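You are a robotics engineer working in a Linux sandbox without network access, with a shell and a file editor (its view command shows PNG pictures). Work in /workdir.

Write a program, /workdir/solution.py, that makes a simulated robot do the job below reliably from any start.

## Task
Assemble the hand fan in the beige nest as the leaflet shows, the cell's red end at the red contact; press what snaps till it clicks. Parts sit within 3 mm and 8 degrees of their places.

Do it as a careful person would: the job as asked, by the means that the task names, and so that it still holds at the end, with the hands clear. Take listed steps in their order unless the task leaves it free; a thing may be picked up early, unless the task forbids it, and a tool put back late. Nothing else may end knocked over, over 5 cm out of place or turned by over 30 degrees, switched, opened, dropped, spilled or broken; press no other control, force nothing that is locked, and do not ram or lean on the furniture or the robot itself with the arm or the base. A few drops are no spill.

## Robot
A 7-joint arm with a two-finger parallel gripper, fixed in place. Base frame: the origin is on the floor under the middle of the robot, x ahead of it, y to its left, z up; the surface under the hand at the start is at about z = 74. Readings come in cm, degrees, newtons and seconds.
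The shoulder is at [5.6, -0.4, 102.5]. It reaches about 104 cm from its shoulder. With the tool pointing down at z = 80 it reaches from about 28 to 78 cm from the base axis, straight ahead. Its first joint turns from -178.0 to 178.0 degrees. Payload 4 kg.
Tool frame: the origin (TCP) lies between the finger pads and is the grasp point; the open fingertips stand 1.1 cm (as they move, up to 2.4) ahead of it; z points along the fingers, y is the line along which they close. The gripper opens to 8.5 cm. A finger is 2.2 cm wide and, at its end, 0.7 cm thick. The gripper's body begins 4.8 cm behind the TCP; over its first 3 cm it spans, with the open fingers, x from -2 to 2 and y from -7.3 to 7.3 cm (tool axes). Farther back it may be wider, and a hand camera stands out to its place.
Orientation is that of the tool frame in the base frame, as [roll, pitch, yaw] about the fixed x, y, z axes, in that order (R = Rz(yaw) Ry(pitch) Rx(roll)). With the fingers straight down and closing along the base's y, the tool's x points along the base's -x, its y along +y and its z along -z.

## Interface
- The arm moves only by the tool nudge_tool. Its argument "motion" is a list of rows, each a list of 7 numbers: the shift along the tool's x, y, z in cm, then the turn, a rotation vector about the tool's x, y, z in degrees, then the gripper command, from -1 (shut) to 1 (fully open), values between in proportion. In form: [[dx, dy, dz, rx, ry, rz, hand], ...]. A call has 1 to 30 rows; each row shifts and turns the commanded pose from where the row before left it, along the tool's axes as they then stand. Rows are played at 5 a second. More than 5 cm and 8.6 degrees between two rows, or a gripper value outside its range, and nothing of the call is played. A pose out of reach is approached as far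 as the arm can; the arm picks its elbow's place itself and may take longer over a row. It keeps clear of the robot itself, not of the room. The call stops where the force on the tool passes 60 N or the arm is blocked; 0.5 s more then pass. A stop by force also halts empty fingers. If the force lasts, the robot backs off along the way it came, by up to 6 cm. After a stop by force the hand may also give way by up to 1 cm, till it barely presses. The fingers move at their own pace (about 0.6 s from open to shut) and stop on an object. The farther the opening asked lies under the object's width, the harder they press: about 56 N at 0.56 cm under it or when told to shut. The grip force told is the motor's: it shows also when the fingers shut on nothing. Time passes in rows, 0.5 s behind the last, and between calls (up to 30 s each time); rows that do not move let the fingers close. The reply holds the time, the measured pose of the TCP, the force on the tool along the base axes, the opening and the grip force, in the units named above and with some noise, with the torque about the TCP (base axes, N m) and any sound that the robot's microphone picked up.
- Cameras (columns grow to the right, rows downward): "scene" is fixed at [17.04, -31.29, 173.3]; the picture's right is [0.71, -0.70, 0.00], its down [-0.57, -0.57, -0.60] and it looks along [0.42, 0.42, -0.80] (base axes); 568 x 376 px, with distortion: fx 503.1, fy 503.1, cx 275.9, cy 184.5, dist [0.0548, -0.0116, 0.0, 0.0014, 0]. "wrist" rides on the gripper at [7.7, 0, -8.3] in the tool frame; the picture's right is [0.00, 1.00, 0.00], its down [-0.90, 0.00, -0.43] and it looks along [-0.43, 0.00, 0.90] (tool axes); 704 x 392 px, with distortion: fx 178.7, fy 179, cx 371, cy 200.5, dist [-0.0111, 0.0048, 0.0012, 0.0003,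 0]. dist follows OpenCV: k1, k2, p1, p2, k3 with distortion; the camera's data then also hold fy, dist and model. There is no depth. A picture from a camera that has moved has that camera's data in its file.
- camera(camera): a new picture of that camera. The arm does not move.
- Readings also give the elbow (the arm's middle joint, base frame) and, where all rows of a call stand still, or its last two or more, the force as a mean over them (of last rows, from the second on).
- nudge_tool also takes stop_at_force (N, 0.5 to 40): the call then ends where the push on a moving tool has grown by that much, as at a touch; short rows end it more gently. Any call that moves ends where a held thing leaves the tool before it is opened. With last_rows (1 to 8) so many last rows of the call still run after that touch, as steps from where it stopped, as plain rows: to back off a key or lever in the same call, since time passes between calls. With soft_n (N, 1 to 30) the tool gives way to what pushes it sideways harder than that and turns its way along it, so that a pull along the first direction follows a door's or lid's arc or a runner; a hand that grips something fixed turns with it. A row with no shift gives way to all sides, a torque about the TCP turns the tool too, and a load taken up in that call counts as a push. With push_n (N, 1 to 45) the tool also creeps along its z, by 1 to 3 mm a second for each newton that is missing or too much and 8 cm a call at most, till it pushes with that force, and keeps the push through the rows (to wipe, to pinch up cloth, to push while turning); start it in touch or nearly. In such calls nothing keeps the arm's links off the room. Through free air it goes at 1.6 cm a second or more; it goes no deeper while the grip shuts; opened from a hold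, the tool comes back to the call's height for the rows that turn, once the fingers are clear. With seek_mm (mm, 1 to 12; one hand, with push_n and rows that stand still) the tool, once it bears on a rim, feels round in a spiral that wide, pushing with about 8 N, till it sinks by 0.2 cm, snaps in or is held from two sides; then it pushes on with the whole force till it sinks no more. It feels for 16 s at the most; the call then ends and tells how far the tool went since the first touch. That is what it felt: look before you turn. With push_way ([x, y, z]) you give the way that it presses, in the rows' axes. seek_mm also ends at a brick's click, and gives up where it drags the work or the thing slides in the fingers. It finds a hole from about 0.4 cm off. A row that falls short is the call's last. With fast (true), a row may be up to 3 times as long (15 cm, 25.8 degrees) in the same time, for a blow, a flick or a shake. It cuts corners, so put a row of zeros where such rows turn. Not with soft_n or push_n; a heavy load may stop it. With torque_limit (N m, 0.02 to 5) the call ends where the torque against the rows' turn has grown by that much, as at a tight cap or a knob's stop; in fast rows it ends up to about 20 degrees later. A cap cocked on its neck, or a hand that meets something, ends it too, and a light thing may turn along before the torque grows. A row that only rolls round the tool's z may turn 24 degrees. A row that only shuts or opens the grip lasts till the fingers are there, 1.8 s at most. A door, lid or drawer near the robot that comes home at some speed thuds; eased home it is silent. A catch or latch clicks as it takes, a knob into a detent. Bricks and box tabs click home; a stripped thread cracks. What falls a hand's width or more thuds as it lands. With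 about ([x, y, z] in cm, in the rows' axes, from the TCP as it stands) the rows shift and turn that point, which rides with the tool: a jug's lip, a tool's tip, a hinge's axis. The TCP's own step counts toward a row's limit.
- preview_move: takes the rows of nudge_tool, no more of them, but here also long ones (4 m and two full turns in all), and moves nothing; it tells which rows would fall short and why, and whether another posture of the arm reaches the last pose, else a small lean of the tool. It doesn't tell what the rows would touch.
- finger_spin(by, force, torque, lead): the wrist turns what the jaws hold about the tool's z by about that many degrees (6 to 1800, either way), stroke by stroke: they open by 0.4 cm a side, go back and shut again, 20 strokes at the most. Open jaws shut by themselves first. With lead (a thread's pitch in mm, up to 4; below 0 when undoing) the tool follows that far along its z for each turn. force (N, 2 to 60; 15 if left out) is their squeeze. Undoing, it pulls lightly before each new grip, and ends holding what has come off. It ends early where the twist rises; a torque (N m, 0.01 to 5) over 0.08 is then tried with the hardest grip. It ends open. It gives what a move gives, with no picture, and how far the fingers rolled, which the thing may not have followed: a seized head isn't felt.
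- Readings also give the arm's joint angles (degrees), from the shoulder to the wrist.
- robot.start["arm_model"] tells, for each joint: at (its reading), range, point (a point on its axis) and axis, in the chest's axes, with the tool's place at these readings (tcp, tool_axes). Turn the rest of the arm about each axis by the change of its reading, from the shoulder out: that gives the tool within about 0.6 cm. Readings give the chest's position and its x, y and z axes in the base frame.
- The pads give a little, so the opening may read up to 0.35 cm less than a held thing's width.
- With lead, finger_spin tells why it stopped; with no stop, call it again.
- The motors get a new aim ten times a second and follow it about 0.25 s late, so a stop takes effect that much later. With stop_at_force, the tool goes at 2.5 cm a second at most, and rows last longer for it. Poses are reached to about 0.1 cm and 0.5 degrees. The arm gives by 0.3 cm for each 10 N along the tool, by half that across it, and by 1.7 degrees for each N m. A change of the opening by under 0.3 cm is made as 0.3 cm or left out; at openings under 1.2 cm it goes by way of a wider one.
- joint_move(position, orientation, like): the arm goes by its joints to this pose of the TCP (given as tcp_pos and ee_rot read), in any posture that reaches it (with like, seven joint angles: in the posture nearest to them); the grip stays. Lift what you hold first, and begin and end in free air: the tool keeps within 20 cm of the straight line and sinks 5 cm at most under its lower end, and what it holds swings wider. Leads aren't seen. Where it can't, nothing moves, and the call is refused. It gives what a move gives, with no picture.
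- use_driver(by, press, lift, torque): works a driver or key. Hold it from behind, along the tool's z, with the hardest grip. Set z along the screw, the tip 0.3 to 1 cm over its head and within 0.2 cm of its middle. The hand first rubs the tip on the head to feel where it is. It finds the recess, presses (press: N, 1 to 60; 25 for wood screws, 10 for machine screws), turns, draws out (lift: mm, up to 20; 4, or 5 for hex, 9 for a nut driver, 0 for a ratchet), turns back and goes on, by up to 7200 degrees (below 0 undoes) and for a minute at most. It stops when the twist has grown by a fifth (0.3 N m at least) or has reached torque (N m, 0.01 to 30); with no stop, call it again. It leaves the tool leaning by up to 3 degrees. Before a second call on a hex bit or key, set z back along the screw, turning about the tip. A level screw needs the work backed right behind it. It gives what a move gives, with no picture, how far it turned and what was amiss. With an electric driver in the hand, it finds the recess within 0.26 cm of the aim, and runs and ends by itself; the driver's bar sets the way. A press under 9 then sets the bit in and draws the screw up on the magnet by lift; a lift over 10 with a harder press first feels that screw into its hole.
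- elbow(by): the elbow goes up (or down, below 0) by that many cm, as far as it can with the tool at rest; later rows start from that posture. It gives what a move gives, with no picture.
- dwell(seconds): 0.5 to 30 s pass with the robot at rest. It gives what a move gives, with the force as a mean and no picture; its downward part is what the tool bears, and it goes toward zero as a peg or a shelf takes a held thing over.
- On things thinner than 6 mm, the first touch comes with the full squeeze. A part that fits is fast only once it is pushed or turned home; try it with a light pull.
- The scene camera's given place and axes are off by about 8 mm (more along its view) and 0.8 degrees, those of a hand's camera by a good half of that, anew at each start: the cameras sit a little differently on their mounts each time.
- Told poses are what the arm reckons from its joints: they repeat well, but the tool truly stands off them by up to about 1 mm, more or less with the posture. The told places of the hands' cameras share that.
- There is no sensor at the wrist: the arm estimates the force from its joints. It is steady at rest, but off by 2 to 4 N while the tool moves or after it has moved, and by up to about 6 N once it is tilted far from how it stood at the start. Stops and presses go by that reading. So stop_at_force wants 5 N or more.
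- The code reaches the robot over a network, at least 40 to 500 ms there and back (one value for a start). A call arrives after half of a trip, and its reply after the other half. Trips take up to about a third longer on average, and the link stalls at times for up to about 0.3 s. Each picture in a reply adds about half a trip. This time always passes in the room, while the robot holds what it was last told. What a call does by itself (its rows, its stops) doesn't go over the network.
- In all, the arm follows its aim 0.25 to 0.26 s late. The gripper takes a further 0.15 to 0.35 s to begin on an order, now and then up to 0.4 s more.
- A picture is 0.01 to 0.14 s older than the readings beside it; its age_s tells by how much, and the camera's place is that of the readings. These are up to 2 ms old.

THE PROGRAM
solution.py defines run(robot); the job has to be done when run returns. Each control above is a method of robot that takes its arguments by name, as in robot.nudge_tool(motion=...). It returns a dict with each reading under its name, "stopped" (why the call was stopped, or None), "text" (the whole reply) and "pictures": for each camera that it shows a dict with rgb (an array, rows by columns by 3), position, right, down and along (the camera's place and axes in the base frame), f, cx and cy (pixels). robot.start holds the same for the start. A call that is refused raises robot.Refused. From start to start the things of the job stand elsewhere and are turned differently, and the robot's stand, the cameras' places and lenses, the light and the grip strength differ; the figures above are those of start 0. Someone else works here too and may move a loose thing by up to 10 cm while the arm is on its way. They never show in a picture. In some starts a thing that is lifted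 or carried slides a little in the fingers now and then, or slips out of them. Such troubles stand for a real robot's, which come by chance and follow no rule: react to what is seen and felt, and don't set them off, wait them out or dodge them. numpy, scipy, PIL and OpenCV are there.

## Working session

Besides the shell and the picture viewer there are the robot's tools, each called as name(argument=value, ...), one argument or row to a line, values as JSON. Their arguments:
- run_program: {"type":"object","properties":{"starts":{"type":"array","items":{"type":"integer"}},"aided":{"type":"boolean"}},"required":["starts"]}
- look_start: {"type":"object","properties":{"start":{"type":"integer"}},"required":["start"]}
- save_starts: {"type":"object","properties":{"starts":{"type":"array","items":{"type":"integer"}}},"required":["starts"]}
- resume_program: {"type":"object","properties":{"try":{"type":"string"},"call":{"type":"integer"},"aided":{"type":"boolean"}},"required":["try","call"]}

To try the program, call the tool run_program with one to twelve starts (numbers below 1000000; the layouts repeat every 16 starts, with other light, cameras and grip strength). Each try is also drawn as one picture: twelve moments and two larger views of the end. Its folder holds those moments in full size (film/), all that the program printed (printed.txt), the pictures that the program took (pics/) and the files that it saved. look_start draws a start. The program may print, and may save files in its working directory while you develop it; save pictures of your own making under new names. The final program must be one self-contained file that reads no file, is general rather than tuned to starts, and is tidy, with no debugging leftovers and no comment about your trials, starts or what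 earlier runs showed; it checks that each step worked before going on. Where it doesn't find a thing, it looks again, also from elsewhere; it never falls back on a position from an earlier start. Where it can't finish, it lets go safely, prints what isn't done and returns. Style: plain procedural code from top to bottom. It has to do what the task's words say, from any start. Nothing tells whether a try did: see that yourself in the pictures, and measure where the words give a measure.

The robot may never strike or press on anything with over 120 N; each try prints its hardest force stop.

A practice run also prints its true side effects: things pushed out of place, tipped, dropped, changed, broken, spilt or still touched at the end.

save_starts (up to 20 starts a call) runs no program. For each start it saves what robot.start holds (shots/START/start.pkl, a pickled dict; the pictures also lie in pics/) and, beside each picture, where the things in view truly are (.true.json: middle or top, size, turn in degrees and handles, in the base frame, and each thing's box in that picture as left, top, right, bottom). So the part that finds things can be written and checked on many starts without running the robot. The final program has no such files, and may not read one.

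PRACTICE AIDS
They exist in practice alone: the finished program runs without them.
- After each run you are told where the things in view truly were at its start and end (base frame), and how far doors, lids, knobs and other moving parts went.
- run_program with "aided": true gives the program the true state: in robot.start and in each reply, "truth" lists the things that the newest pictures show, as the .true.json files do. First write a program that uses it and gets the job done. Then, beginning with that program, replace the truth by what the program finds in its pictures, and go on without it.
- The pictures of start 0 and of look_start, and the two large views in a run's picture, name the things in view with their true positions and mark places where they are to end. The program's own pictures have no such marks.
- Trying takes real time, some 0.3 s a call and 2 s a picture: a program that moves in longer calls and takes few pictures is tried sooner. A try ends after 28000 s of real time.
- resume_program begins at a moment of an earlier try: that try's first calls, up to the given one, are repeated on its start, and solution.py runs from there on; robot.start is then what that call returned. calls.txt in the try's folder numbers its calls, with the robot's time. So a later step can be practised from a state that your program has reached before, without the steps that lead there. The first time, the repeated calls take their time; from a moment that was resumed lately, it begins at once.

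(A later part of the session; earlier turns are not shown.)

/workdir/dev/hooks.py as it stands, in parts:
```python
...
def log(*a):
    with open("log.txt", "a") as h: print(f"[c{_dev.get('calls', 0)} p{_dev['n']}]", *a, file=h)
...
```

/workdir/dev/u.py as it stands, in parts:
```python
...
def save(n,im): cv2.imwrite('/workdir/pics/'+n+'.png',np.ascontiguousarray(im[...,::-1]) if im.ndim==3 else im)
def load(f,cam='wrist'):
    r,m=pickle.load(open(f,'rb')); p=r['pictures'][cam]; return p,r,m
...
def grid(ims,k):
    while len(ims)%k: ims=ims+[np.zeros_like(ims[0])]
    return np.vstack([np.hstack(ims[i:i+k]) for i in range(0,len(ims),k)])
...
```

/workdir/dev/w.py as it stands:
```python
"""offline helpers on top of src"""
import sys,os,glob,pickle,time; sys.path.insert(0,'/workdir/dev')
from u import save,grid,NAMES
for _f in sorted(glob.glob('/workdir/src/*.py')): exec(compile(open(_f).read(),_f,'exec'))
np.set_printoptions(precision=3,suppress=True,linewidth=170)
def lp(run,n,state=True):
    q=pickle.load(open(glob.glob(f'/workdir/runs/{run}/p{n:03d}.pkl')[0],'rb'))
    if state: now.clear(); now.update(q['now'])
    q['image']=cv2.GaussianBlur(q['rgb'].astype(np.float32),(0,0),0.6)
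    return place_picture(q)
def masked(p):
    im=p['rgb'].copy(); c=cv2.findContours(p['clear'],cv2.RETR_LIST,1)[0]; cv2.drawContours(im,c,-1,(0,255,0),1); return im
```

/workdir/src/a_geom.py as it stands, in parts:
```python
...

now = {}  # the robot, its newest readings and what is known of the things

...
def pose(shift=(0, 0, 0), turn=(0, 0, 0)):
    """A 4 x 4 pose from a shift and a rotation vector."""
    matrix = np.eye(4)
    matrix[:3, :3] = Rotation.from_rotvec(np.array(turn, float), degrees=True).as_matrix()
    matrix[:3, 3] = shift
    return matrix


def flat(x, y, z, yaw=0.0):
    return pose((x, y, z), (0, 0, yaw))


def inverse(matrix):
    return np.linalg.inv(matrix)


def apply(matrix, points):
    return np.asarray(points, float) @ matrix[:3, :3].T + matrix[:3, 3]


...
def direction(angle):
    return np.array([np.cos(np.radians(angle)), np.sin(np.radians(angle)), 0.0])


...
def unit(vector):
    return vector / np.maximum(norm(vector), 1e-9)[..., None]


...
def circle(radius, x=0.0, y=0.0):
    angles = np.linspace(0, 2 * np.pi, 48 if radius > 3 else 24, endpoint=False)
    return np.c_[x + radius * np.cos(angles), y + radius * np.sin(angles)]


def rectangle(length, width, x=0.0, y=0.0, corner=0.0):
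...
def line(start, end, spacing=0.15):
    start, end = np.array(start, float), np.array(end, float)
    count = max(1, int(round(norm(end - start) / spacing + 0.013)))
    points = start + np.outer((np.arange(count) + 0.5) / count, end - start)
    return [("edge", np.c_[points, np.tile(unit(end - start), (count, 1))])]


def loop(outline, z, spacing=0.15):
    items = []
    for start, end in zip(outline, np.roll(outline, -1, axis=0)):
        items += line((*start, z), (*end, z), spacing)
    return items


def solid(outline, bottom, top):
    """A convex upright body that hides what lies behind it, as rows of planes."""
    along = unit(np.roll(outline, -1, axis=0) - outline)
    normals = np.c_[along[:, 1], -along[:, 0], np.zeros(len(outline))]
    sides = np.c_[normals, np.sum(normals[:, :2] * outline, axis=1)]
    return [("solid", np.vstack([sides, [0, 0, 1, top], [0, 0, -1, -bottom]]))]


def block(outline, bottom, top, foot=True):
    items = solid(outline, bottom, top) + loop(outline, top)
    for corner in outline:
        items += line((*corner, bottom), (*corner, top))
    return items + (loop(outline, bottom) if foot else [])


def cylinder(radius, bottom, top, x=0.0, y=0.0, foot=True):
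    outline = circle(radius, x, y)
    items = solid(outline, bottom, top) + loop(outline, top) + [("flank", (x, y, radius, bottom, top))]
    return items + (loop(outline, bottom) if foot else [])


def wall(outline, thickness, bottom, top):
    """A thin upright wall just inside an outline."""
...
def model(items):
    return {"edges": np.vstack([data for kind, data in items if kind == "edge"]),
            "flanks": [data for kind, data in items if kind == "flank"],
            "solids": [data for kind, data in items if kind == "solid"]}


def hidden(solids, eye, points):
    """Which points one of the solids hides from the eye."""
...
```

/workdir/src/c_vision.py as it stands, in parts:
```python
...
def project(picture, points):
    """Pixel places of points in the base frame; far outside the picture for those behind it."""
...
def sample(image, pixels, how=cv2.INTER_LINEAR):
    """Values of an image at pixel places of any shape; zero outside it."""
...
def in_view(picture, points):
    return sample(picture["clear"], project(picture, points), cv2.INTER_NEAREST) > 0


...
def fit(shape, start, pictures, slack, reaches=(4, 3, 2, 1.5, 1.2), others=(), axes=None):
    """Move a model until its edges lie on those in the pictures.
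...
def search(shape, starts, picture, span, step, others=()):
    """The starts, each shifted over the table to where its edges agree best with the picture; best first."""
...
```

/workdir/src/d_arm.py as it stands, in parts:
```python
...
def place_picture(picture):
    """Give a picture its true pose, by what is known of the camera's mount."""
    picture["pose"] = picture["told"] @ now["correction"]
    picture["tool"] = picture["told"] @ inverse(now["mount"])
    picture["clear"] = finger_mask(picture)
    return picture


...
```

run_program(
  starts=[24,25,26,27,28,29,30,31],
  aided=true,
)

```text
start 24: the program ran to its end; ended at 45 s after 28 calls; force stops 0; side effects: none; picture: runs/011_start24/film.png
truly, at the start (base frame, cm): fan housing middle [61.2, 39.6, 75.5], turned 97.0 degrees; circuit board middle [40.6, -7.0, 74.9], turned 176.0 degrees; red contact middle [75.5, -1.1, 74.9], turned -176.0 degrees; black contact middle [77.0, -5.9, 74.9], turned -80.0 degrees; battery cell middle [71.5, -24.9, 74.9], turned 103.0 degrees; charging port middle [70.4, -16.0, 75.0], turned -53.0 degrees; fan motor middle [48.4, 0.1, 75.2], turned -71.0 degrees; small rotor middle [87.2, 33.5, 74.8], turned 42.0 degrees; front grille middle [76.1, 51.0, 75.0], turned 162.0 degrees; centre cap middle [53.9, -7.9, 74.6], turned 72.0 degrees; long cover middle [50.9, -23.9, 74.8], turned -142.0 degrees; speed knob middle [66.1, -21.7, 74.7], turned -143.0 degrees; power key middle [81.7, -28.6, 74.6], turned 109.0 degrees
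truly, at the end (base frame, cm): fan housing middle [61.2, 39.6, 75.5], turned 97.0 degrees; circuit board middle [40.6, -7.0, 74.9], turned 176.0 degrees; red contact middle [75.5, -1.1, 74.9], turned -176.0 degrees; black contact middle [77.0, -5.9, 74.9], turned -80.0 degrees; battery cell middle [71.5, -24.9, 74.9], turned 103.0 degrees; charging port middle [70.4, -16.0, 75.0], turned -53.0 degrees; fan motor middle [48.4, 0.1, 75.2], turned -71.0 degrees; small rotor middle [87.2, 33.5, 74.8], turned 42.0 degrees; front grille middle [76.1, 51.0, 75.0], turned 162.0 degrees; centre cap middle [53.9, -7.9, 74.6], turned 72.0 degrees; long cover middle [50.9, -23.9, 74.8], turned -142.0 degrees; speed knob middle [66.1, -21.7, 74.7], turned -143.0 degrees; power key middle [81.7, -28.6, 74.6], turned 109.0 degrees; leaflet middle [95.9, -1.6, 87.3], turned -94.0 degrees

start 25: the program ran to its end; ended at 43 s after 27 calls; force stops 0; side effects: none; picture: runs/011_start25/film.png
truly, at the start (base frame, cm): fan housing middle [39.8, 13.8, 75.5], turned -79.0 degrees; circuit board middle [79.6, -20.9, 74.9], turned 74.0 degrees; red contact middle [62.6, 7.6, 74.9], turned -115.0 degrees; black contact middle [61.1, -7.3, 74.9], turned 14.0 degrees; battery cell middle [43.8, -3.5, 74.9], turned -136.0 degrees; charging port middle [55.8, -25.0, 75.0], turned -77.0 degrees; fan motor middle [55.1, 49.1, 75.2], turned -1.0 degrees; small rotor middle [56.7, 37.7, 74.8], turned -57.0 degrees; front grille middle [85.4, 45.7, 75.0], turned -56.0 degrees; centre cap middle [43.8, 40.9, 74.6], turned -9.0 degrees; long cover middle [39.2, -18.0, 74.8], turned -160.0 degrees; speed knob middle [61.4, -23.0, 74.7], turned -147.0 degrees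; power key middle [48.2, -9.2, 74.6], turned -168.0 degrees
truly, at the end (base frame, cm): fan housing middle [39.8, 13.8, 75.5], turned -79.0 degrees; circuit board middle [79.6, -20.9, 74.9], turned 74.0 degrees; red contact middle [62.6, 7.6, 74.9], turned -115.0 degrees; black contact middle [61.1, -7.3, 74.9], turned 14.0 degrees; battery cell middle [43.8, -3.5, 74.9], turned -136.0 degrees; charging port middle [55.8, -25.0, 75.0], turned -77.0 degrees; fan motor middle [55.1, 49.1, 75.2], turned -1.0 degrees; small rotor middle [56.7, 37.7, 74.8], turned -57.0 degrees; front grille middle [85.4, 45.7, 75.0], turned -56.0 degrees; centre cap middle [43.8, 40.9, 74.6], turned -9.0 degrees; long cover middle [39.2, -18.0, 74.8], turned -160.0 degrees; speed knob middle [61.4, -23.0, 74.7], turned -147.0 degrees; power key middle [48.2, -9.2, 74.6], turned -168.0 degrees; leaflet middle [84.2, 4.4, 87.3], turned -85.0 degrees

start 26: the program ran to its end; ended at 45 s after 28 calls; force stops 0; side effects: none; picture: runs/011_start26/film.png
truly, at the start (base frame, cm): fan housing middle [43.4, 28.6, 75.5], turned 84.0 degrees; circuit board middle [70.1, -34.7, 74.9], turned 172.0 degrees; red contact middle [71.8, -12.2, 74.9], turned -45.0 degrees; black contact middle [62.7, -11.5, 74.9], turned -148.0 degrees; battery cell middle [59.2, -41.9, 74.9], turned 95.0 degrees; charging port middle [40.4, -20.5, 75.0], turned 41.0 degrees; fan motor middle [63.3, -30.6, 75.2], turned 73.0 degrees; small rotor middle [56.0, 13.4, 74.8], turned -80.0 degrees; front grille middle [87.7, 15.6, 75.0], turned -82.0 degrees; centre cap middle [71.0, 16.4, 74.6], turned -31.0 degrees; long cover middle [43.1, -38.1, 74.8], turned -67.0 degrees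; speed knob middle [68.5, -28.2, 74.7], turned -115.0 degrees; power key middle [67.6, -3.1, 74.6], turned 12.0 degrees
truly, at the end (base frame, cm): fan housing middle [43.4, 28.6, 75.5], turned 84.0 degrees; circuit board middle [70.1, -34.7, 74.9], turned 172.0 degrees; red contact middle [71.8, -12.2, 74.9], turned -45.0 degrees; black contact middle [62.7, -11.5, 74.9], turned -148.0 degrees; battery cell middle [59.2, -41.9, 74.9], turned 95.0 degrees; charging port middle [40.4, -20.5, 75.0], turned 41.0 degrees; fan motor middle [63.3, -30.6, 75.2], turned 73.0 degrees; small rotor middle [56.0, 13.4, 74.8], turned -80.0 degrees; front grille middle [87.7, 15.6, 75.0], turned -82.0 degrees; centre cap middle [71.0, 16.4, 74.6], turned -31.0 degrees; long cover middle [43.1, -38.1, 74.8], turned -67.0 degrees; speed knob middle [68.5, -28.2, 74.7], turned -115.0 degrees; power key middle [67.6, -3.1, 74.6], turned 12.0 degrees; leaflet middle [85.2, -13.3, 87.3], turned -93.0 degrees

start 27: the program ran to its end; ended at 43 s after 30 calls; force stops 0; side effects: none; picture: runs/011_start27/film.png
truly, at the start (base frame, cm): fan housing middle [55.6, 47.5, 75.5], turned 76.0 degrees; circuit board middle [70.0, -11.5, 74.9], turned -177.0 degrees; red contact middle [73.7, 10.2, 74.9], turned -7.0 degrees; black contact middle [69.2, 3.5, 74.9], turned -32.0 degrees; battery cell middle [45.9, 3.5, 74.9], turned -78.0 degrees; charging port middle [53.0, -9.4, 75.0], turned 77.0 degrees; fan motor middle [66.7, 52.1, 75.2], turned -11.0 degrees; small rotor middle [70.4, 39.8, 74.8], turned -76.0 degrees; front grille middle [80.2, 58.8, 75.0], turned 28.0 degrees; centre cap middle [43.8, 18.0, 74.6], turned 143.0 degrees;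 long cover middle [56.5, -2.5, 74.8], turned 6.0 degrees; speed knob middle [78.6, 1.3, 74.7], turned -65.0 degrees; power key middle [73.5, -5.1, 74.6], turned -48.0 degrees
truly, at the end (base frame, cm): fan housing middle [55.6, 47.5, 75.5], turned 76.0 degrees; circuit board middle [70.0, -11.5, 74.9], turned -177.0 degrees; red contact middle [73.7, 10.2, 74.9], turned -7.0 degrees; black contact middle [69.2, 3.5, 74.9], turned -32.0 degrees; battery cell middle [45.9, 3.5, 74.9], turned -78.0 degrees; charging port middle [53.0, -9.4, 75.0], turned 77.0 degrees; fan motor middle [66.7, 52.1, 75.2], turned -11.0 degrees; small rotor middle [70.4, 39.8, 74.8], turned -76.0 degrees; front grille middle [80.2, 58.8, 75.0], turned 28.0 degrees; centre cap middle [43.8, 18.0, 74.6], turned 143.0 degrees; long cover middle [56.5, -2.5, 74.8], turned 6.0 degrees; speed knob middle [78.6, 1.3, 74.7], turned -65.0 degrees; power key middle [73.5, -5.1, 74.6], turned -48.0 degrees; leaflet middle [91.5, 23.0, 87.3], turned -90.0 degrees

start 28: the program ran to its end; ended at 42 s after 28 calls; force stops 0; side effects: none; picture: runs/011_start28/film.png
truly, at the start (base frame, cm): fan housing middle [39.6, 32.4, 75.5], turned 35.0 degrees; circuit board middle [61.9, -6.2, 74.9], turned -178.0 degrees; red contact middle [66.6, -2.2, 74.9], turned -48.0 degrees; black contact middle [70.4, -1.7, 74.9], turned -121.0 degrees; battery cell middle [64.5, -14.4, 74.9], turned 91.0 degrees; charging port middle [80.0, -27.8, 75.0], turned -74.0 degrees; fan motor middle [64.0, 3.8, 75.2], turned -31.0 degrees; small rotor middle [64.3, 30.7, 74.8], turned -76.0 degrees; front grille middle [66.5, 47.2, 75.0], turned -121.0 degrees; centre cap middle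 [71.2, 14.6, 74.6], turned 11.0 degrees; long cover middle [40.9, -10.2, 74.8], turned 139.0 degrees; speed knob middle [50.7, -7.9, 74.7], turned -22.0 degrees; power key middle [61.9, 13.4, 74.6], turned 131.0 degrees
truly, at the end (base frame, cm): fan housing middle [39.6, 32.4, 75.5], turned 35.0 degrees; circuit board middle [61.9, -6.2, 74.9], turned -178.0 degrees; red contact middle [66.6, -2.2, 74.9], turned -48.0 degrees; black contact middle [70.4, -1.7, 74.9], turned -121.0 degrees; battery cell middle [64.5, -14.4, 74.9], turned 91.0 degrees; charging port middle [80.0, -27.8, 75.0], turned -74.0 degrees; fan motor middle [64.0, 3.8, 75.2], turned -31.0 degrees; small rotor middle [64.3, 30.7, 74.8], turned -76.0 degrees; front grille middle [66.5, 47.2, 75.0], turned -121.0 degrees; centre cap middle [71.2, 14.6, 74.6], turned 11.0 degrees; long cover middle [40.9, -10.2, 74.8], turned 139.0 degrees; speed knob middle [50.7, -7.9, 74.7], turned -22.0 degrees; power key middle [61.9, 13.4, 74.6], turned 131.0 degrees; leaflet middle [86.7, 11.0, 87.3], turned -90.0 degrees

start 29: the program ran to its end; ended at 44 s after 29 calls; force stops 0; side effects: none; picture: runs/011_start29/film.png
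truly, at the start (base frame, cm): fan housing middle [42.9, 27.8, 75.5], turned -72.0 degrees; circuit board middle [62.5, -51.6, 74.9], turned 157.0 degrees; red contact middle [77.1, -9.9, 74.9], turned -28.0 degrees; black contact middle [69.0, -14.7, 74.9], turned 103.0 degrees; battery cell middle [65.0, -28.9, 74.9], turned 120.0 degrees; charging port middle [74.1, -26.7, 75.0], turned -84.0 degrees; fan motor middle [67.1, -10.2, 75.2], turned 29.0 degrees; small rotor middle [64.9, 15.8, 74.8], turned 143.0 degrees; front grille middle [72.5, 41.3, 75.0], turned -142.0 degrees; centre cap middle [73.6, -20.6, 74.6], turned -57.0 degrees; long cover middle [47.1, -20.9, 74.8], turned -88.0 degrees; speed knob middle [45.4, -10.3, 74.7], turned 90.0 degrees; power key middle [57.7, -43.9, 74.6], turned 42.0 degrees
truly, at the end (base frame, cm): fan housing middle [42.9, 27.8, 75.5], turned -72.0 degrees; circuit board middle [62.5, -51.6, 74.9], turned 157.0 degrees; red contact middle [77.1, -9.9, 74.9], turned -28.0 degrees; black contact middle [69.0, -14.7, 74.9], turned 103.0 degrees; battery cell middle [65.0, -28.9, 74.9], turned 120.0 degrees; charging port middle [74.1, -26.7, 75.0], turned -84.0 degrees; fan motor middle [67.1, -10.2, 75.2], turned 29.0 degrees; small rotor middle [64.9, 15.8, 74.8], turned 143.0 degrees; front grille middle [72.5, 41.3, 75.0], turned -142.0 degrees; centre cap middle [73.6, -20.6, 74.6], turned -57.0 degrees; long cover middle [47.1, -20.9, 74.8], turned -88.0 degrees; speed knob middle [45.4, -10.3, 74.7], turned 90.0 degrees; power key middle [57.7, -43.9, 74.6], turned 42.0 degrees; leaflet middle [91.7, -5.4, 87.3], turned -90.0 degrees

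start 30: the program ran to its end; ended at 52 s after 29 calls; force stops 0; side effects: none; picture: runs/011_start30/film.png
truly, at the start (base frame, cm): fan housing middle [42.2, 42.1, 75.5], turned 143.0 degrees; circuit board middle [73.6, -2.9, 74.9], turned -170.0 degrees; red contact middle [71.0, 4.0, 74.9], turned 40.0 degrees; black contact middle [74.6, 8.2, 74.9], turned 101.0 degrees; battery cell middle [64.5, -10.2, 74.9], turned -79.0 degrees; charging port middle [44.3, -21.4, 75.0], turned 97.0 degrees; fan motor middle [42.8, 26.8, 75.2], turned 11.0 degrees; small rotor middle [62.5, 36.3, 74.8], turned -179.0 degrees; front grille middle [80.2, 43.7, 75.0], turned -52.0 degrees; centre cap middle [71.1, 14.7, 74.6], turned -174.0 degrees; long cover middle [47.1, 1.2, 74.8], turned -85.0 degrees; speed knob middle [68.9, -16.1, 74.7], turned 98.0 degrees; power key middle [57.7, -27.1, 74.6], turned -165.0 degrees
truly, at the end (base frame, cm): fan housing middle [42.2, 42.1, 75.5], turned 143.0 degrees; circuit board middle [73.6, -2.9, 74.9], turned -170.0 degrees; red contact middle [71.0, 4.0, 74.9], turned 40.0 degrees; black contact middle [74.6, 8.2, 74.9], turned 101.0 degrees; battery cell middle [64.5, -10.2, 74.9], turned -79.0 degrees; charging port middle [44.3, -21.4, 75.0], turned 97.0 degrees; fan motor middle [42.8, 26.8, 75.2], turned 11.0 degrees; small rotor middle [62.5, 36.3, 74.8], turned -179.0 degrees; front grille middle [80.2, 43.7, 75.0], turned -52.0 degrees; centre cap middle [71.1, 14.7, 74.6], turned -174.0 degrees; long cover middle [47.1, 1.2, 74.8], turned -85.0 degrees; speed knob middle [68.9, -16.1, 74.7], turned 98.0 degrees; power key middle [57.7, -27.1, 74.6], turned -165.0 degrees;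 leaflet middle [91.7, 11.0, 87.3], turned -90.0 degrees

start 31: the program ran to its end; ended at 41 s after 27 calls; force stops 0; side effects: none; picture: runs/011_start31/film.png
truly, at the start (base frame, cm): fan housing middle [40.5, 30.9, 75.5], turned -126.0 degrees; circuit board middle [65.8, 9.6, 74.9], turned 102.0 degrees; red contact middle [61.9, -5.6, 74.9], turned -144.0 degrees; black contact middle [61.4, -18.1, 74.9], turned -94.0 degrees; battery cell middle [40.9, -15.7, 74.9], turned 132.0 degrees; charging port middle [63.9, 2.1, 75.0], turned 165.0 degrees; fan motor middle [78.3, 43.5, 75.2], turned -93.0 degrees; small rotor middle [68.2, 18.8, 74.8], turned 25.0 degrees; front grille middle [68.8, 35.4, 75.0], turned -83.0 degrees; centre cap middle [43.4, -3.2, 74.6], turned -61.0 degrees; long cover middle [63.0, -44.7, 74.8], turned 6.0 degrees; speed knob middle [55.8, -29.5, 74.7], turned 45.0 degrees; power key middle [55.8, -23.9, 74.6], turned -139.0 degrees; leaflet middle [86.7, 1.0, 87.3], turned -90.0 degrees
truly, at the end (base frame, cm): fan housing middle [40.5, 30.9, 75.5], turned -126.0 degrees; circuit board middle [65.8, 9.6, 74.9], turned 102.0 degrees; red contact middle [61.9, -5.6, 74.9], turned -144.0 degrees; black contact middle [61.4, -18.1, 74.9], turned -94.0 degrees; battery cell middle [40.9, -15.7, 74.9], turned 132.0 degrees; charging port middle [63.9, 2.1, 75.0], turned 165.0 degrees; fan motor middle [78.3, 43.5, 75.2], turned -93.0 degrees; small rotor middle [68.2, 18.8, 74.8], turned 25.0 degrees; front grille middle [68.8, 35.4, 75.0], turned -83.0 degrees; centre cap middle [43.4, -3.2, 74.6], turned -61.0 degrees; long cover middle [63.0, -44.7, 74.8], turned 6.0 degrees; speed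 knob middle [55.8, -29.5, 74.7], turned 45.0 degrees; power key middle [55.8, -23.9, 74.6], turned -139.0 degrees; leaflet middle [86.7, 1.0, 87.3], turned -90.0 degrees
```

```bash
cd /workdir; cat runs/01[01]*/log.txt; du -sh runs; df -h . | tail -1
```

```text
[c13 p6] [59.3 16.1 75.2] (135.0, 65.0) 90.0
[c12 p6] [54.1 -4.  75.2] (142.0, 69.0) 90.0
[c12 p6] [53.6  1.1 75.2] (135.0, 66.0) 90.0
[c16 p6] [53.9 10.8 75.2] (136.0, 67.0) 90.0
[c12 p6] [54.   6.5 75.2] (143.0, 70.0) 90.0
[c12 p6] [59.1 11.3 75.2] (134.99996948242188, 64.99998474121094) 90.0
[c13 p6] [53.9  5.8 75.2] (138.0, 67.0) 90.0
[c13 p6] [54.44  -8.883 75.2  ] (68.78870391845703, 141.35940551757812) 0.5672664046287537
[c13 p6] [63.5  6.2 75.2] (140.0, 63.0) 90.0
[c13 p6] [53.9 11.  75.2] (138.0, 67.0) 90.0
[c12 p6] [54.5 -8.8 75.2] (139.99996948242188, 68.99998474121094) 90.0
[c15 p6] [58.9 16.4 75.2] (138.0, 67.0) 90.0
[c13 p6] [54.258 10.833 75.2  ] (67.76380157470703, 138.1973876953125) 0.5562521815299988
[c14 p6] [58.8 -3.9 75.2] (141.0, 68.0) 90.0
[c13 p6] [58.81  10.673 75.2  ] (67.33970642089844, 137.3181915283203) 0.5305013060569763
[c12 p6] [53.8  1.4 75.2] (67.99998474121094, 139.99996948242188) -0.0
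717M	runs
/dev/vda        252G  2.1G   80G   3% /
```

```bash
cd /workdir && cat > src/b_parts.py <<'EOF'
# ---------------------------------------------------------------- the parts
# Each part's origin is the middle of its foot. The housing's is under the middle of its ring,
# with x towards the tail.

PLATE = 1.16
SCREWS = np.array([(x, y, 1.3) for x in (-12.7, 12.7) for y in (-5.6, 5.6)])


def paint(colour, z, *points):
    """Places on a part where a colour is to be seen."""
    return [("spot", (x, y, z, list(COLOURS).index(colour))) for x, y in points]


def ring(radius, count, x=0.0):
    return [(x, 0) + radius * direction(angle)[:2] for angle in np.arange(count) * 360 / count]


def mesh(xs, ys):
    return [(x, y) for x in xs for y in ys]


def nest_model():
    items = solid(rectangle(27.72, 13.53), 0, PLATE) + loop(rectangle(27.72, 13.53), PLATE, 0.5)
    for x, y, length, width in NEST_BLOCKS:
        items += block(rectangle(length, width, x, y), PLATE, PLATE + 0.8)
    return model(items)


def housing_model():
    handle = rectangle(14.6, 3.99, 11.67, corner=0.6)
    items = wall(circle(5)[::2], 0.2, 0, 2.6) + loop(circle(5), 2.6, 0.3) + loop(circle(4.76), 2.6, 0.3)
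    items += [("flank", (0, 0, 5, 0, 2.6))] + loop(circle(1.51), 0.79) + loop(circle(1.23), 0.79)
    items += solid(rectangle(0.44, 4, 4.82), 0, 2.6) + line((5.04, -2, 2.6), (5.04, 2, 2.6))
    items += wall(handle, 0.22, 0, 0.99) + loop(handle, 0.99, 0.2)
    items += paint("lilac", 2.6, *ring(4.88, 12)) + paint("lilac", 0.3, (0, 0), *mesh(range(7, 19, 2), (-1, 1)))
    return model(items + paint("table", 0, *ring(5.9, 12)[1:], *mesh((8, 13, 18), (-3, 3)), (20, 0)))


def motor_model():
    items = solid(circle(1.2), 0, 1.2) + loop(circle(1.145), 1.23) + [("flank", (0, 0, 1.2, 0, 1.15))]
    items += loop(circle(1.2), 0.02) + cylinder(0.405, 1.23, 1.4, foot=False) + cylinder(0.14, 1.4, 2.29, foot=False)
    return model(items + paint("steel", 1.23, *ring(0.95, 10)) + paint("brass", 1.4, *ring(0.3, 4))
                 + paint("table", 0, *ring(1.7, 10)))


def rotor_model():
    blade = np.array([(0.26, 1.26, 0.95), (0.26, 2.05, 0.94), (0.14, 2.55, 0.94), (-0.1, 3.06, 0.94),
                      (-0.6, 3.61, 0.96), (0.03, 3.99, 0.85), (0.84, 4.05, 0.71), (1.86, 3.69, 0.55),
                      (2.55, 3.1, 0.4), (2.79, 2.27, 0.28), (1.8, 1.07, 0.3)]) + (0, 0, 0.03)
    items = solid(circle(1.19), 0, 1.7) + loop(circle(1.19), 1.7) + [("flank", (0, 0, 1.19, 1.1, 1.7))]
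    for angle in range(0, 360, 72):
        points = apply(flat(0, 0, 0, angle), blade)
        for start, end in zip(points, points[1:]):
            items += line(start, end, 0.25)
        items += paint("white", 0.65, *apply(flat(0, 0, 0, angle), [(1.1, 2, 0), (0.7, 3.3, 0), (1.9, 2.6, 0)])[:, :2])
    return model(items + paint("white", 1.7, *ring(0.6, 3)) + paint("table", 0, *ring(5, 10)))


def board_model():
    items = block(rectangle(3.24, 2.9), 0, 0.15, foot=False)
    for x, colour in ((-0.853, "steel"), (0.853, "black")):
        items += block(rectangle(1.1, 1.1, x), 0.15, 0.92) + cylinder(0.165, 0.92, 1.78, x, foot=False)
        items += loop(circle(0.22, np.sign(x) * 1.16, 1.058)[::2], 0.15)
        items += paint(colour, 0.92, *mesh((x - 0.33, x + 0.33), (-0.33, 0.33)))
    items += paint("green", 0.15, *mesh((-1.3, -0.45, 0.45, 1.3), (-1.2,)), *mesh((-0.6, 0.6), (1.2,)), (0, -0.7))
    return model(items + paint("table", 0, *mesh((-2.1, 2.1), (-1, 1)), *mesh((-1, 1), (-1.95, 1.95))))


def port_model():
    items = block(rectangle(1.02, 1.62), 0, 1.41) + block(rectangle(0.26, 0.8), 1.41, 2.02, foot=False)
    items += paint("steel", 1.41, *mesh((-0.3, 0.3), (-0.6, 0, 0.6))) + paint("black", 2.02, (0, -0.2), (0, 0.2))
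    return model(items + paint("table", 0, *mesh((-1, 1), (-0.6, 0.6)), *mesh((-0.3, 0.3), (-1.3, 1.3))))


def contact_model(colour):
    items = block(rectangle(0.71, 2.4), 0, 1.9)
    for y in (-0.395, 0.395):
        items += line((-0.355, y, 1.9), (0.355, y, 1.9))
        items += line((-0.355, y, 0.4), (-0.355, y, 1.9)) + line((0.355, y, 0.4), (0.355, y, 1.9))
    items += paint(colour, 1.9, *mesh((-0.1, 0.1), (-0.95, -0.7, 0.7, 0.95))) + paint("steel", 1.9, *ring(0.12, 3))
    return model(items + paint("table", 0, *mesh((-0.9, 0.9), (-0.8, 0, 0.8)), (0, -1.7), (0, 1.7)))


def cover_model():
    outline = rectangle(13.9, 4, corner=0.6)
    items = solid(outline, 0, 1.6) + loop(rectangle(13.78, 3.93, corner=0.6), 1.63, 0.2) + loop(outline, 0.02, 0.3)
    items += loop(circle(0.8, -5.73), 1.71) + loop(circle(0.7, -4.03), 1.71) + loop(rectangle(0.37, 0.91, 5.957), 1.71)
    items += paint("lilac", 1.71, *mesh((-6, -3, 0, 3, 6), (-1.4, 1.4)), (4, 0), (5, 0))
    items += paint("hole", 1.71, *ring(0.3, 2, -5.73), *ring(0.3, 2, -4.03))
    return model(items + paint("table", 0, *mesh((-5, 0, 5), (-2.8, 2.8)), *mesh((-7.7, 7.7), (-1, 1))))


def grille_model():
    items = solid(circle(5)[::2], 0, 1.15) + loop(circle(5), 1.21, 0.3) + loop(circle(5), 0.02, 0.4)
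    items += [("flank", (0, 0, 5, 0, 1.21))] + cylinder(1.2, 1.35, 2.13, foot=False)
    items += paint("lilac", 1.2, *ring(4.85, 12)) + paint("lilac", 2.13, *ring(0.7, 4))
    return model(items + paint("table", 0, *ring(5.9, 16)))


def cap_model():
    items = solid(circle(1.65), 0, 1.08) + loop(circle(1.58), 1.13) + loop(circle(1.65), 0.02)
    items += [("flank", (0, 0, 1.65, 0, 1.05))] + paint("brass", 1.13, (0, 0), *ring(1.2, 10))
    return model(items + paint("table", 0, *ring(2.2, 10)))
EOF
cat > dev/c1.py <<'EOF'
from u import *
import sys
exec(open('/workdir/src/a_geom.py').read()); exec(open('/workdir/src/c_vision.py').read()); exec(open('/workdir/src/d_arm.py').read())
np.set_printoptions(precision=3,suppress=True,linewidth=170)
def lp(run,n,state=True):
    q=pickle.load(open(glob.glob(f'/workdir/runs/{run}/p{n:03d}.pkl')[0],'rb'))
    if state: now.clear(); now.update(q['now'])
    q['image']=cv2.GaussianBlur(q['rgb'].astype(np.float32),(0,0),0.6)
    return place_picture(q)
def find_screw(picture, point, span):
    steps = np.arange(-span - 0.8, span + 0.8, 1 / 30)
    places = point + np.dstack(np.meshgrid(steps, steps) + (np.zeros((len(steps),) * 2),))
    eye = unit(picture["pose"][:3, 3] - point)
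    if eye[2] < 0.6 or not in_view(picture, places[12:-12:10, 12:-12:10]).all(): return None
    patch = sample(picture["image"][..., 0], project(picture, places), cv2.INTER_CUBIC)
    response = (cv2.GaussianBlur(patch, (0, 0), 3.6) - cv2.GaussianBlur(patch, (0, 0), 9))
    inner = response[24:-24, 24:-24]
    row, column = np.add(np.unravel_index(inner.argmin(), inner.shape), 24)
    if response[row, column] > -8: return None
    def vertex(a, b, c): return np.clip((a - c) / (2 * (a + c - 2 * b)), -1, 1) / 30
    return project(picture, places[row, column] + (vertex(*response[row, column - 1:column + 2]), vertex(*response[row - 1:row + 2, column]), 0))
if __name__=='__main__':
  for s in range(16,32):
    P=[lp(f'01?_start{s}',n) for n in range(1,13)]
    c=np.array(open(glob.glob(f'/workdir/runs/01?_start{s}/log.txt')[0]).read().split('] [')[1].split(']')[0].split(),float)
    x=np.array([0,0,0,0,0,0,c[0],c[1],75.3,-90,12.7,5.6])
    def scr(x): return apply(flat(*x[6:10]),[(i*x[10],j*x[11],0) for i in(-1,1) for j in(-1,1)])
    for span in (1.3,0.5,0.3,0.3):
        for p in P: p['pose']=p['told']@pose(x[:3],x[3:6])
        obs=[(p,i,u) for p in P[5:] for i,X in enumerate(scr(x)) if (u:=find_screw(p,X,span)) is not None]
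        def res(x):
            C=pose(x[:3],x[3:6]); X=scr(x)
            return np.concatenate([project({**p,'pose':p['told']@C},X[i])-u for p,i,u in obs])
        o=least_squares(res,x,loss='cauchy',f_scale=0.3 if span<1 else 2); x=o.x
    A=np.vstack([np.c_[p['reading'][:3,:3],np.eye(3)] for p in P]); b=np.concatenate([p['told'][:3,3]-p['reading'][:3,3] for p in P]); m=np.linalg.lstsq(A,b,rcond=None)[0]
    print(s,len(obs),x,np.median(abs(o.fun)).round(2),abs(o.fun).max().round(2),'\n    sd',0.2*np.sqrt(np.diag(np.linalg.inv(o.jac.T@o.jac)))[:9],'mount',m,(A@m-b).std().round(3))
EOF
cd dev && python3 c1.py
```

```text
16 26 [  0.224   0.225  -0.06   -0.287   0.059  -0.391  58.881  15.922  75.283 -90.137  12.666   5.584] 0.06 0.46 
    sd [0.02  0.021 0.032 0.046 0.042 0.058 0.007 0.005 0.022] mount [ 7.695 -0.003 -8.377  0.078 -0.075 -0.017] 0.02
17 26 [ -0.012   0.046   0.965   0.077  -0.05    0.419  53.772  -3.92   75.297 -90.077  12.673   5.59 ] 0.08 0.26 
    sd [0.027 0.021 0.039 0.044 0.062 0.112 0.006 0.006 0.02 ] mount [ 7.685 -0.003 -8.308 -0.021  0.1    0.075] 0.015
18 28 [  0.065   0.013  -0.43    0.179   0.231  -0.035  53.7     0.913  75.305 -90.06   12.707   5.603] 0.08 0.34 
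    sd [0.028 0.023 0.049 0.046 0.07  0.144 0.006 0.005 0.022] mount [ 7.687 -0.011 -8.274 -0.094 -0.083  0.095] 0.017
19 26 [  0.083  -0.063   0.171   0.164  -0.327  -0.737  53.893  10.99   75.297 -89.918  12.675   5.593] 0.07 0.26 
    sd [0.024 0.021 0.036 0.046 0.05  0.081 0.006 0.006 0.024] mount [ 7.676  0.005 -8.25   0.06   0.018  0.096] 0.023
20 25 [  0.433  -0.161   1.208  -0.232  -0.196  -0.27   53.792   5.863  75.327 -90.029  12.668   5.583] 0.09 0.51 
    sd [0.029 0.021 0.038 0.045 0.061 0.1   0.007 0.006 0.023] mount [ 7.681 -0.003 -8.322  0.017 -0.089  0.045] 0.015
21 26 [  0.454   0.638  -0.35    0.265  -0.013   0.177  58.883  10.992  75.333 -90.119  12.643   5.578] 0.07 0.36 
    sd [0.026 0.023 0.038 0.049 0.058 0.077 0.007 0.006 0.025] mount [ 7.748  0.014 -8.313  0.067  0.095  0.016] 0.031
22 26 [ -0.089  -0.054   0.396  -0.168  -0.182   0.342  53.892   5.921  75.28  -90.04   12.653   5.582] 0.1 0.56 
    sd [0.028 0.023 0.046 0.047 0.063 0.111 0.007 0.007 0.021] mount [ 7.689  0.005 -8.331  0.058 -0.072  0.025] 0.018
23 26 [  0.174   0.254   0.606  -0.364  -0.229   0.721  53.727  -8.899  75.315 -90.147  12.674   5.594] 0.07 0.44 
    sd [0.026 0.025 0.049 0.048 0.056 0.098 0.006 0.006 0.023] mount [ 7.692  0.004 -8.303 -0.118  0.038  0.075] 0.016
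24 25 [  0.217  -0.19    0.579  -0.339  -0.198   0.225  63.842   5.896  75.299 -90.069  12.685   5.593] 0.07 0.35 
    sd [0.027 0.019 0.037 0.039 0.066 0.079 0.006 0.006 0.02 ] mount [ 7.697  0.005 -8.349  0.037 -0.104  0.019] 0.018
25 26 [ -0.206   0.104   0.154   0.04    0.343  -0.463  53.686  11.02   75.327 -89.884  12.675   5.591] 0.08 0.38 
    sd [0.027 0.022 0.039 0.048 0.055 0.076 0.007 0.006 0.025] mount [ 7.699 -0.002 -8.345 -0.093  0.019  0.027] 0.019
26 26 [  0.157   0.29    0.518  -0.361   0.064  -0.138  53.922  -8.986  75.252 -90.1    12.692   5.598] 0.07 0.38 
    sd [0.028 0.024 0.041 0.051 0.062 0.106 0.006 0.006 0.024] mount [ 7.698 -0.005 -8.339  0.096 -0.009  0.019] 0.021
27 26 [  0.228   0.34    0.07    0.23    0.194   0.031  58.728  16.009  75.376 -89.922  12.667   5.586] 0.08 0.41 
    sd [0.022 0.024 0.034 0.05  0.047 0.059 0.007 0.006 0.025] mount [ 7.683  0.    -8.27  -0.108 -0.014  0.1  ] 0.016
28 26 [ -0.373   0.351   0.017  -0.292   0.546   0.075  53.745  10.906  75.317 -89.757  12.692   5.594] 0.09 0.53 
    sd [0.028 0.025 0.038 0.055 0.058 0.09  0.006 0.006 0.023] mount [ 7.705 -0.009 -8.381 -0.072 -0.079 -0.006] 0.018
29 25 [  0.208  -0.401   0.792  -0.352   0.002  -0.052  58.715  -4.035  75.284 -89.953  12.69    5.592] 0.09 0.41 
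    sd [0.03  0.022 0.041 0.042 0.074 0.12  0.006 0.006 0.021] mount [ 7.684  0.002 -8.264 -0.042 -0.068  0.089] 0.02
30 26 [  0.029   0.103  -0.035   0.148  -0.552  -0.09   58.866  11.062  75.316 -89.841  12.66    5.58 ] 0.05 0.47 
    sd [0.024 0.023 0.037 0.045 0.054 0.076 0.006 0.006 0.022] mount [ 7.694 -0.011 -8.349  0.06   0.086  0.013] 0.022
31 25 [  0.22   -0.202   0.672  -0.081   0.415  -0.094  53.853   0.915  75.31  -89.7    12.694   5.597] 0.07 0.39 
    sd [0.03  0.023 0.043 0.046 0.074 0.151 0.006 0.006 0.024] mount [ 7.667  0.003 -8.238  0.064 -0.076  0.132] 0.017
```

```bash
cd /workdir && cat > src/b_parts.py <<'EOF'
# ---------------------------------------------------------------- the parts
# A part's origin is the middle of its foot. The housing's lies under the middle of its ring,
# with x towards the tail.

def paint(colour, z, *points):
    """Places on a part where a colour is to be seen."""
    return [("spot", (x, y, z, list(COLOURS).index(colour))) for x, y in points]


def ring(radius, count, x=0.0):
    return [(x, 0) + radius * direction(angle)[:2] for angle in np.arange(count) * 360 / count]


def mesh(xs, ys):
    return [(x, y) for x in xs for y in ys]


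def nest_model():
    items = solid(rectangle(27.7, 13.5), 0, PLATE) + loop(rectangle(27.7, 13.5), PLATE, 0.5)
    for x, y, length, width in NEST_BLOCKS:
        items += block(rectangle(length, width, x, y), PLATE, PLATE + 0.8)
    items += paint("beige", PLATE, *mesh((-12, -8, -4, 0, 4, 8, 12), (-4, 4)), *mesh((-11, -3, 3, 11), (-6, 6)))
    return model(items + paint("table", 0, *mesh((-12, -6, 0, 6, 12), (-8, 8)), *mesh((-15, 15), (-5, 0, 5))))


def housing_model():
    handle = rectangle(14.6, 3.99, 11.67, corner=0.6)
    items = wall(circle(5)[::2], 0.2, 0, 2.6) + loop(circle(5), 2.63, 0.3) + [("flank", (0, 0, 5, 0, 2.6))]
    items += loop(circle(1.51), 0.82) + loop(circle(1.23), 0.82)
    items += solid(rectangle(0.44, 4, 4.82), 0, 2.6) + line((5.04, -2, 2.63), (5.04, 2, 2.63))
    items += wall(rectangle(14.6, 3.99, 11.67), 0.2, 0, 0.95) + loop(handle[np.r_[0:4, 6, 9, 12:16]], 1.02, 0.2)
    items += paint("lilac", 2.63, *ring(4.88, 12)) + paint("lilac", 1.0, (0, 0), *mesh(range(7, 19, 2), (-1, 1)))
    return model(items + paint("table", 0, *ring(5.9, 12)[1:], *mesh((8, 13, 18), (-3, 3)), (20, 0)))


def motor_model():
    items = solid(circle(1.2), 0, 1.2) + loop(circle(1.145), 1.24) + [("flank", (0, 0, 1.2, 0, 1.15))]
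    items += loop(circle(1.2), 0.02) + cylinder(0.405, 1.24, 1.41, foot=False) + cylinder(0.14, 1.41, 2.3, foot=False)
    items += paint("steel", 1.24, *ring(0.95, 10)) + paint("brass", 1.42, *ring(0.28, 4))
    return model(items + paint("table", 0, *ring(1.7, 10)))


def rotor_model():
    blade = np.array([(0.26, 1.26, 0.98), (0.26, 2.05, 0.97), (0.14, 2.55, 0.97), (-0.1, 3.06, 0.97),
                      (-0.6, 3.61, 0.99), (0.03, 3.99, 0.88), (0.84, 4.05, 0.74), (1.86, 3.69, 0.58),
                      (2.55, 3.1, 0.43), (2.79, 2.27, 0.31), (1.8, 1.07, 0.33)])
    items = solid(circle(1.19), 0, 1.7) + loop(circle(1.19), 1.72) + [("flank", (0, 0, 1.19, 1.1, 1.7))]
    for angle in range(0, 360, 72):
        turned = flat(0, 0, 0, angle)
        for start, end in zip(apply(turned, blade), apply(turned, blade[1:])):
            items += line(start, end, 0.25)
        items += paint("white", 0.7, *apply(turned, [(1.1, 2, 0), (0.7, 3.3, 0), (1.9, 2.6, 0)])[:, :2])
    return model(items + paint("white", 1.72, *ring(0.6, 3)) + paint("table", 0, *ring(5, 10)))


def board_model():
    items = block(rectangle(3.24, 2.9), 0, 0.15, foot=False)
    for x, colour in ((-0.853, "steel"), (0.853, "black")):
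        items += block(rectangle(1.1, 1.1, x), 0.15, 0.93) + cylinder(0.165, 0.93, 1.78, x, foot=False)
        items += loop(circle(0.22, np.sign(x) * 1.16, 1.058)[::2], 0.15)
        items += paint(colour, 0.94, *mesh((x - 0.33, x + 0.33), (-0.33, 0.33)))
    items += paint("board", 0.16, *mesh((-1.3, -0.3, 0.8, 1.35), (-1.2,)), *mesh((-0.6, 0.6), (1.2,)), (0, -0.7))
    return model(items + paint("table", 0, *mesh((-2.1, 2.1), (-1, 1)), *mesh((-1, 1), (-1.95, 1.95))))


def port_model():
    items = block(rectangle(1.02, 1.62), 0, 1.41) + block(rectangle(0.26, 0.8), 1.41, 2.02, foot=False)
    items += paint("white", 1.42, *mesh((-0.3, 0.3), (-0.6, 0.6))) + paint("slot", 2.03, (0, -0.2), (0, 0.2))
    return model(items + paint("table", 0, *mesh((-1, 1), (-0.6, 0.6)), *mesh((-0.3, 0.3), (-1.3, 1.3))))


def contact_model(colour):
    items = block(rectangle(0.71, 2.4), 0, 1.91)
    for y in (-0.395, 0.395):
        items += line((-0.355, y, 1.91), (0.355, y, 1.91))
        items += line((-0.355, y, 0.4), (-0.355, y, 1.91)) + line((0.355, y, 0.4), (0.355, y, 1.91))
    items += paint(colour, 1.92, *mesh((-0.1, 0.1), (-0.92, -0.7, 0.7, 0.92))) + paint("steel", 1.92, *ring(0.12, 3))
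    return model(items + paint("table", 0, *mesh((-0.9, 0.9), (-0.8, 0, 0.8)), (0, -1.7), (0, 1.7)))


def cover_model():
    outline = rectangle(13.9, 4, corner=0.6)
    items = solid(outline, 0, 1.6) + loop(rectangle(13.78, 3.93, corner=0.6), 1.64, 0.2) + loop(outline, 0.02, 0.3)
    items += loop(circle(0.8, -5.73), 1.73) + loop(circle(0.7, -4.03), 1.73) + loop(rectangle(0.37, 0.91, 5.957), 1.73)
    items += paint("lilac", 1.73, *mesh((-6, -3, 0, 3, 6), (-1.4, 1.4)), (4, 0), (5, 0))
    items += paint("hole", 1.73, *ring(0.3, 2, -5.73), *ring(0.3, 2, -4.03))
    return model(items + paint("table", 0, *mesh((-5, 0, 5), (-2.8, 2.8)), *mesh((-7.7, 7.7), (-1, 1))))


def grille_model():
    items = solid(circle(5)[::2], 0, 1.15) + loop(circle(5), 1.22, 0.3) + loop(circle(5), 0.02, 0.4)
    items += [("flank", (0, 0, 5, 0, 1.2))] + cylinder(1.2, 1.35, 2.14, foot=False)
    items += paint("lilac", 1.22, *ring(4.85, 12)) + paint("lilac", 2.15, *ring(0.7, 4))
    return model(items + paint("table", 0, *ring(5.9, 16)))


def cap_model():
    items = solid(circle(1.65), 0, 1.08) + loop(circle(1.58), 1.13) + loop(circle(1.65), 0.02)
    items += [("flank", (0, 0, 1.65, 0, 1.05))] + paint("brass", 1.14, (0, 0), *ring(1.2, 10))
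    return model(items + paint("table", 0, *ring(2.2, 10)))


def rod_model(radius, length, *bands):
    """A cylinder along z, coloured all round; a band is a colour and the heights where it is seen."""
    items = cylinder(radius, 0, length)
    for colour, heights in bands:
        for z in heights:
            items += paint(colour, z, *ring(radius, 12))
    for z in np.linspace(0.3, length - 0.3, 3):
        items += paint("table", z, *ring(radius + 0.6, 8))
    return model(items + paint("table", -0.5, *ring(0.5 * radius, 4)) + paint("table", length + 0.5, *ring(0.5 * radius, 4)))


EOF
python3 - <<'EOF'
s=open('/workdir/src/a_geom.py').read()
s=s.replace('''            "solids": [data for kind, data in items if kind == "solid"]}''','''            "solids": [data for kind, data in items if kind == "solid"],
            "spots": np.array([data for kind, data in items if kind == "spot"]).reshape(-1, 4)}''')
s=s.replace('''now = {}''','''PLATE = 1.17
SCREWS = np.array([(x, y, 1.3) for x in (-12.68, 12.68) for y in (-5.59, 5.59)])
NEST_BLOCKS = [(-12.6, 0, 1.0, 1.8), (12.6, 0, 1.0, 1.8), (-6.95, -5.58, 1.8, 1.0), (-6.95, 5.58, 1.8, 1.0),
               (10.4, -2.58, 1.8, 1.0), (10.4, 2.58, 1.8, 1.0)]
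COLOURS = dict.fromkeys("table beige lilac steel brass white black board slot red hole green orange".split())

now = {}''')
open('/workdir/src/a_geom.py','w').write(s)
EOF
cat > dev/c2.py <<'EOF'
from w import *
from c1 import find_screw
def cal(P,c):
    x=np.array([0,0,0,0,0,0,c[0],c[1],-90])
    scr=lambda x: apply(flat(x[6],x[7],74,x[8]),SCREWS)
    for span in (1.3,0.5,0.3):
        for p in P: p['pose']=p['told']@pose(x[:3],x[3:6])
        obs=[(p,i,u) for p in P[5:] for i,X in enumerate(scr(x)) if (u:=find_screw(p,X,span)) is not None]
        def res(x):
            C=pose(x[:3],x[3:6]); X=scr(x)
            return np.concatenate([project({**p,'pose':p['told']@C},X[i])-u for p,i,u in obs])
        x=least_squares(res,x,loss='cauchy',f_scale=0.3 if span<1 else 2).x
    return x
CALS={}
for s in range(16,32):
    P=[lp(f'01?_start{s}',n) for n in range(1,13)]
    c=np.array(open(glob.glob(f'/workdir/runs/01?_start{s}/log.txt')[0]).read().split('] [')[1].split(']')[0].split(),float)
    CALS[s]=cal(P,c)
pickle.dump(CALS,open('cals.pkl','wb'))
EOF
cat >> dev/w.py <<'EOF'
def survey_set(s):
    x=pickle.load(open('/workdir/dev/cals.pkl','rb'))[s]; P=[lp(f'01?_start{s}',n) for n in range(1,13)]
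    now['correction']=pose(x[:3],x[3:6]); return [place_picture(p) for p in P],flat(x[6],x[7],74,x[8]),P[-1]['truth']
EOF
cat > dev/c3.py <<'EOF'
from w import *
M={'fan housing':housing_model(),'fan motor':motor_model(),'small rotor':rotor_model(),'circuit board':board_model(),'charging port':port_model(),'red contact':contact_model('red'),'black contact':contact_model('black'),'long cover':cover_model(),'front grille':grille_model(),'centre cap':cap_model(),
'battery cell':rod_model(.9,6.3,('red',(.3,.9)),('green',(2,4,6))),'speed knob':rod_model(.7,2,('white',(.4,1,1.6))),'power key':rod_model(.6,1.6,('orange',(.4,1.2))),'nest':nest_model()}
D=[]; ims=[]
for s in range(16,32):
    P,N,T=survey_set(s); row=[]
    tb=[]
    for p in P:
        im=p['image'][p['clear']>0]; b=im[(im[:,2]>im[:,0]*1.2)&(im[:,2]>im[:,1]*1.05)]; p['tab']=np.median(b,0); tb.append(p['tab'])
    print(s,np.mean(tb,0).round(),np.std(tb,0).round(1),end=' | ')
    for name,sh in M.items():
        if name=='nest': place=N
        else:
            t=T[name]; place=flat(*t['centre'][:2],74,t['yaw'])
            if name=='fan housing': place=place@pose((-7,0,0))
            L={'battery cell':(.9,6.3),'speed knob':(.7,2),'power key':(.6,1.6)}.get(name)
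            if L: place=place@pose((0,0,L[0]),(0,90,0))@pose((0,0,-L[1]/2))
        c=apply(place,sh['edges'][:,:3].mean(0))
        Q=[p for p in P if in_view(p,apply(place,sh['edges'][::5,:3])).mean()>.95 and unit(p['pose'][:3,3]-c)[2]>.75]
        if not Q: print('none',name,end=' '); row.append(np.zeros((100,100,3),np.uint8)); continue
        Q.sort(key=lambda p:-unit(p['pose'][:3,3]-c)[2])
        if name=='small rotor': place=search(sh,[place@flat(0,0,0,a) for a in range(0,72,6)],Q[0],.4,.2)[0]
        for p in Q:
            pl,share=fit(sh,place,[p],(.3,.3,0,0,0,3),(2,1.5,1.2))
            eye=apply(inverse(pl),p['pose'][:3,3]); sp=sh['spots']; sp=sp[~hidden(sh['solids'],eye,sp[:,:3])]
            if L and name!='nest': sp=sp[(sp[:,3]==0)|(np.sum(unit(sp[:,:2])*unit(eye-sp[:,:3])[:,:2],1)>.6)]
            v=sample(p['image'],project(p,apply(pl,sp[:,:3])))
            for k,w in zip(sp[:,3],v): D.append((s,list(M).index(name),k,*w,*p['tab']))
        if name!='nest':
            p=Q[0]; w=max(4,np.ptp(sh['edges'][:,:3],axis=0).max()*1.2); g=np.linspace(-w/2,w/2,100); row.append(sample(p['rgb'],project(p,c+np.dstack([*np.meshgrid(g,-g),np.zeros((100,100))])),cv2.INTER_CUBIC))
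    ims+=row[:13]
D=np.array(D); np.save('spots.npy',D); save('t',grid(ims,13))
EOF
cd dev && python3 c2.py && python3 c3.py
```

```text
16 [105. 142. 182.] [5.1 6.6 8. ] | none fan housing none front grille 17 [ 83. 108. 132.] [5.1 6.3 7.6] | 18 [ 94. 117. 141.] [5.3 6.8 8. ] | 19 [ 86. 114. 140.] [ 6.4  8.6 10. ] | none fan housing 20 [126. 158. 183.] [ 8.8 10.4 11.8] | 21 [ 98. 130. 158.] [ 6.9  8.9 10.6] | 22 [ 90. 121. 152.] [4.8 6.4 7.4] | 23 [ 97. 122. 149.] [ 8.   9.3 10.6] | 24 [ 93. 122. 143.] [6.  7.8 8.6] | none small rotor 25 [ 92. 122. 150.] [5.7 7.6 8.9] | none fan housing none front grille 26 [105. 128. 148.] [6.4 7.2 8. ] | 27 [ 81. 104. 126.] [5.3 6.5 7.4] | none front grille 28 [ 85. 108. 131.] [ 7.7  9.2 10.6] | none long cover 29 [ 79. 104. 132.] [5.7 7.5 9.4] | 30 [ 91. 113. 132.] [5.  6.  6.9] | 31 [100. 131. 152.] [ 7.2  9.5 10.6] | 
```

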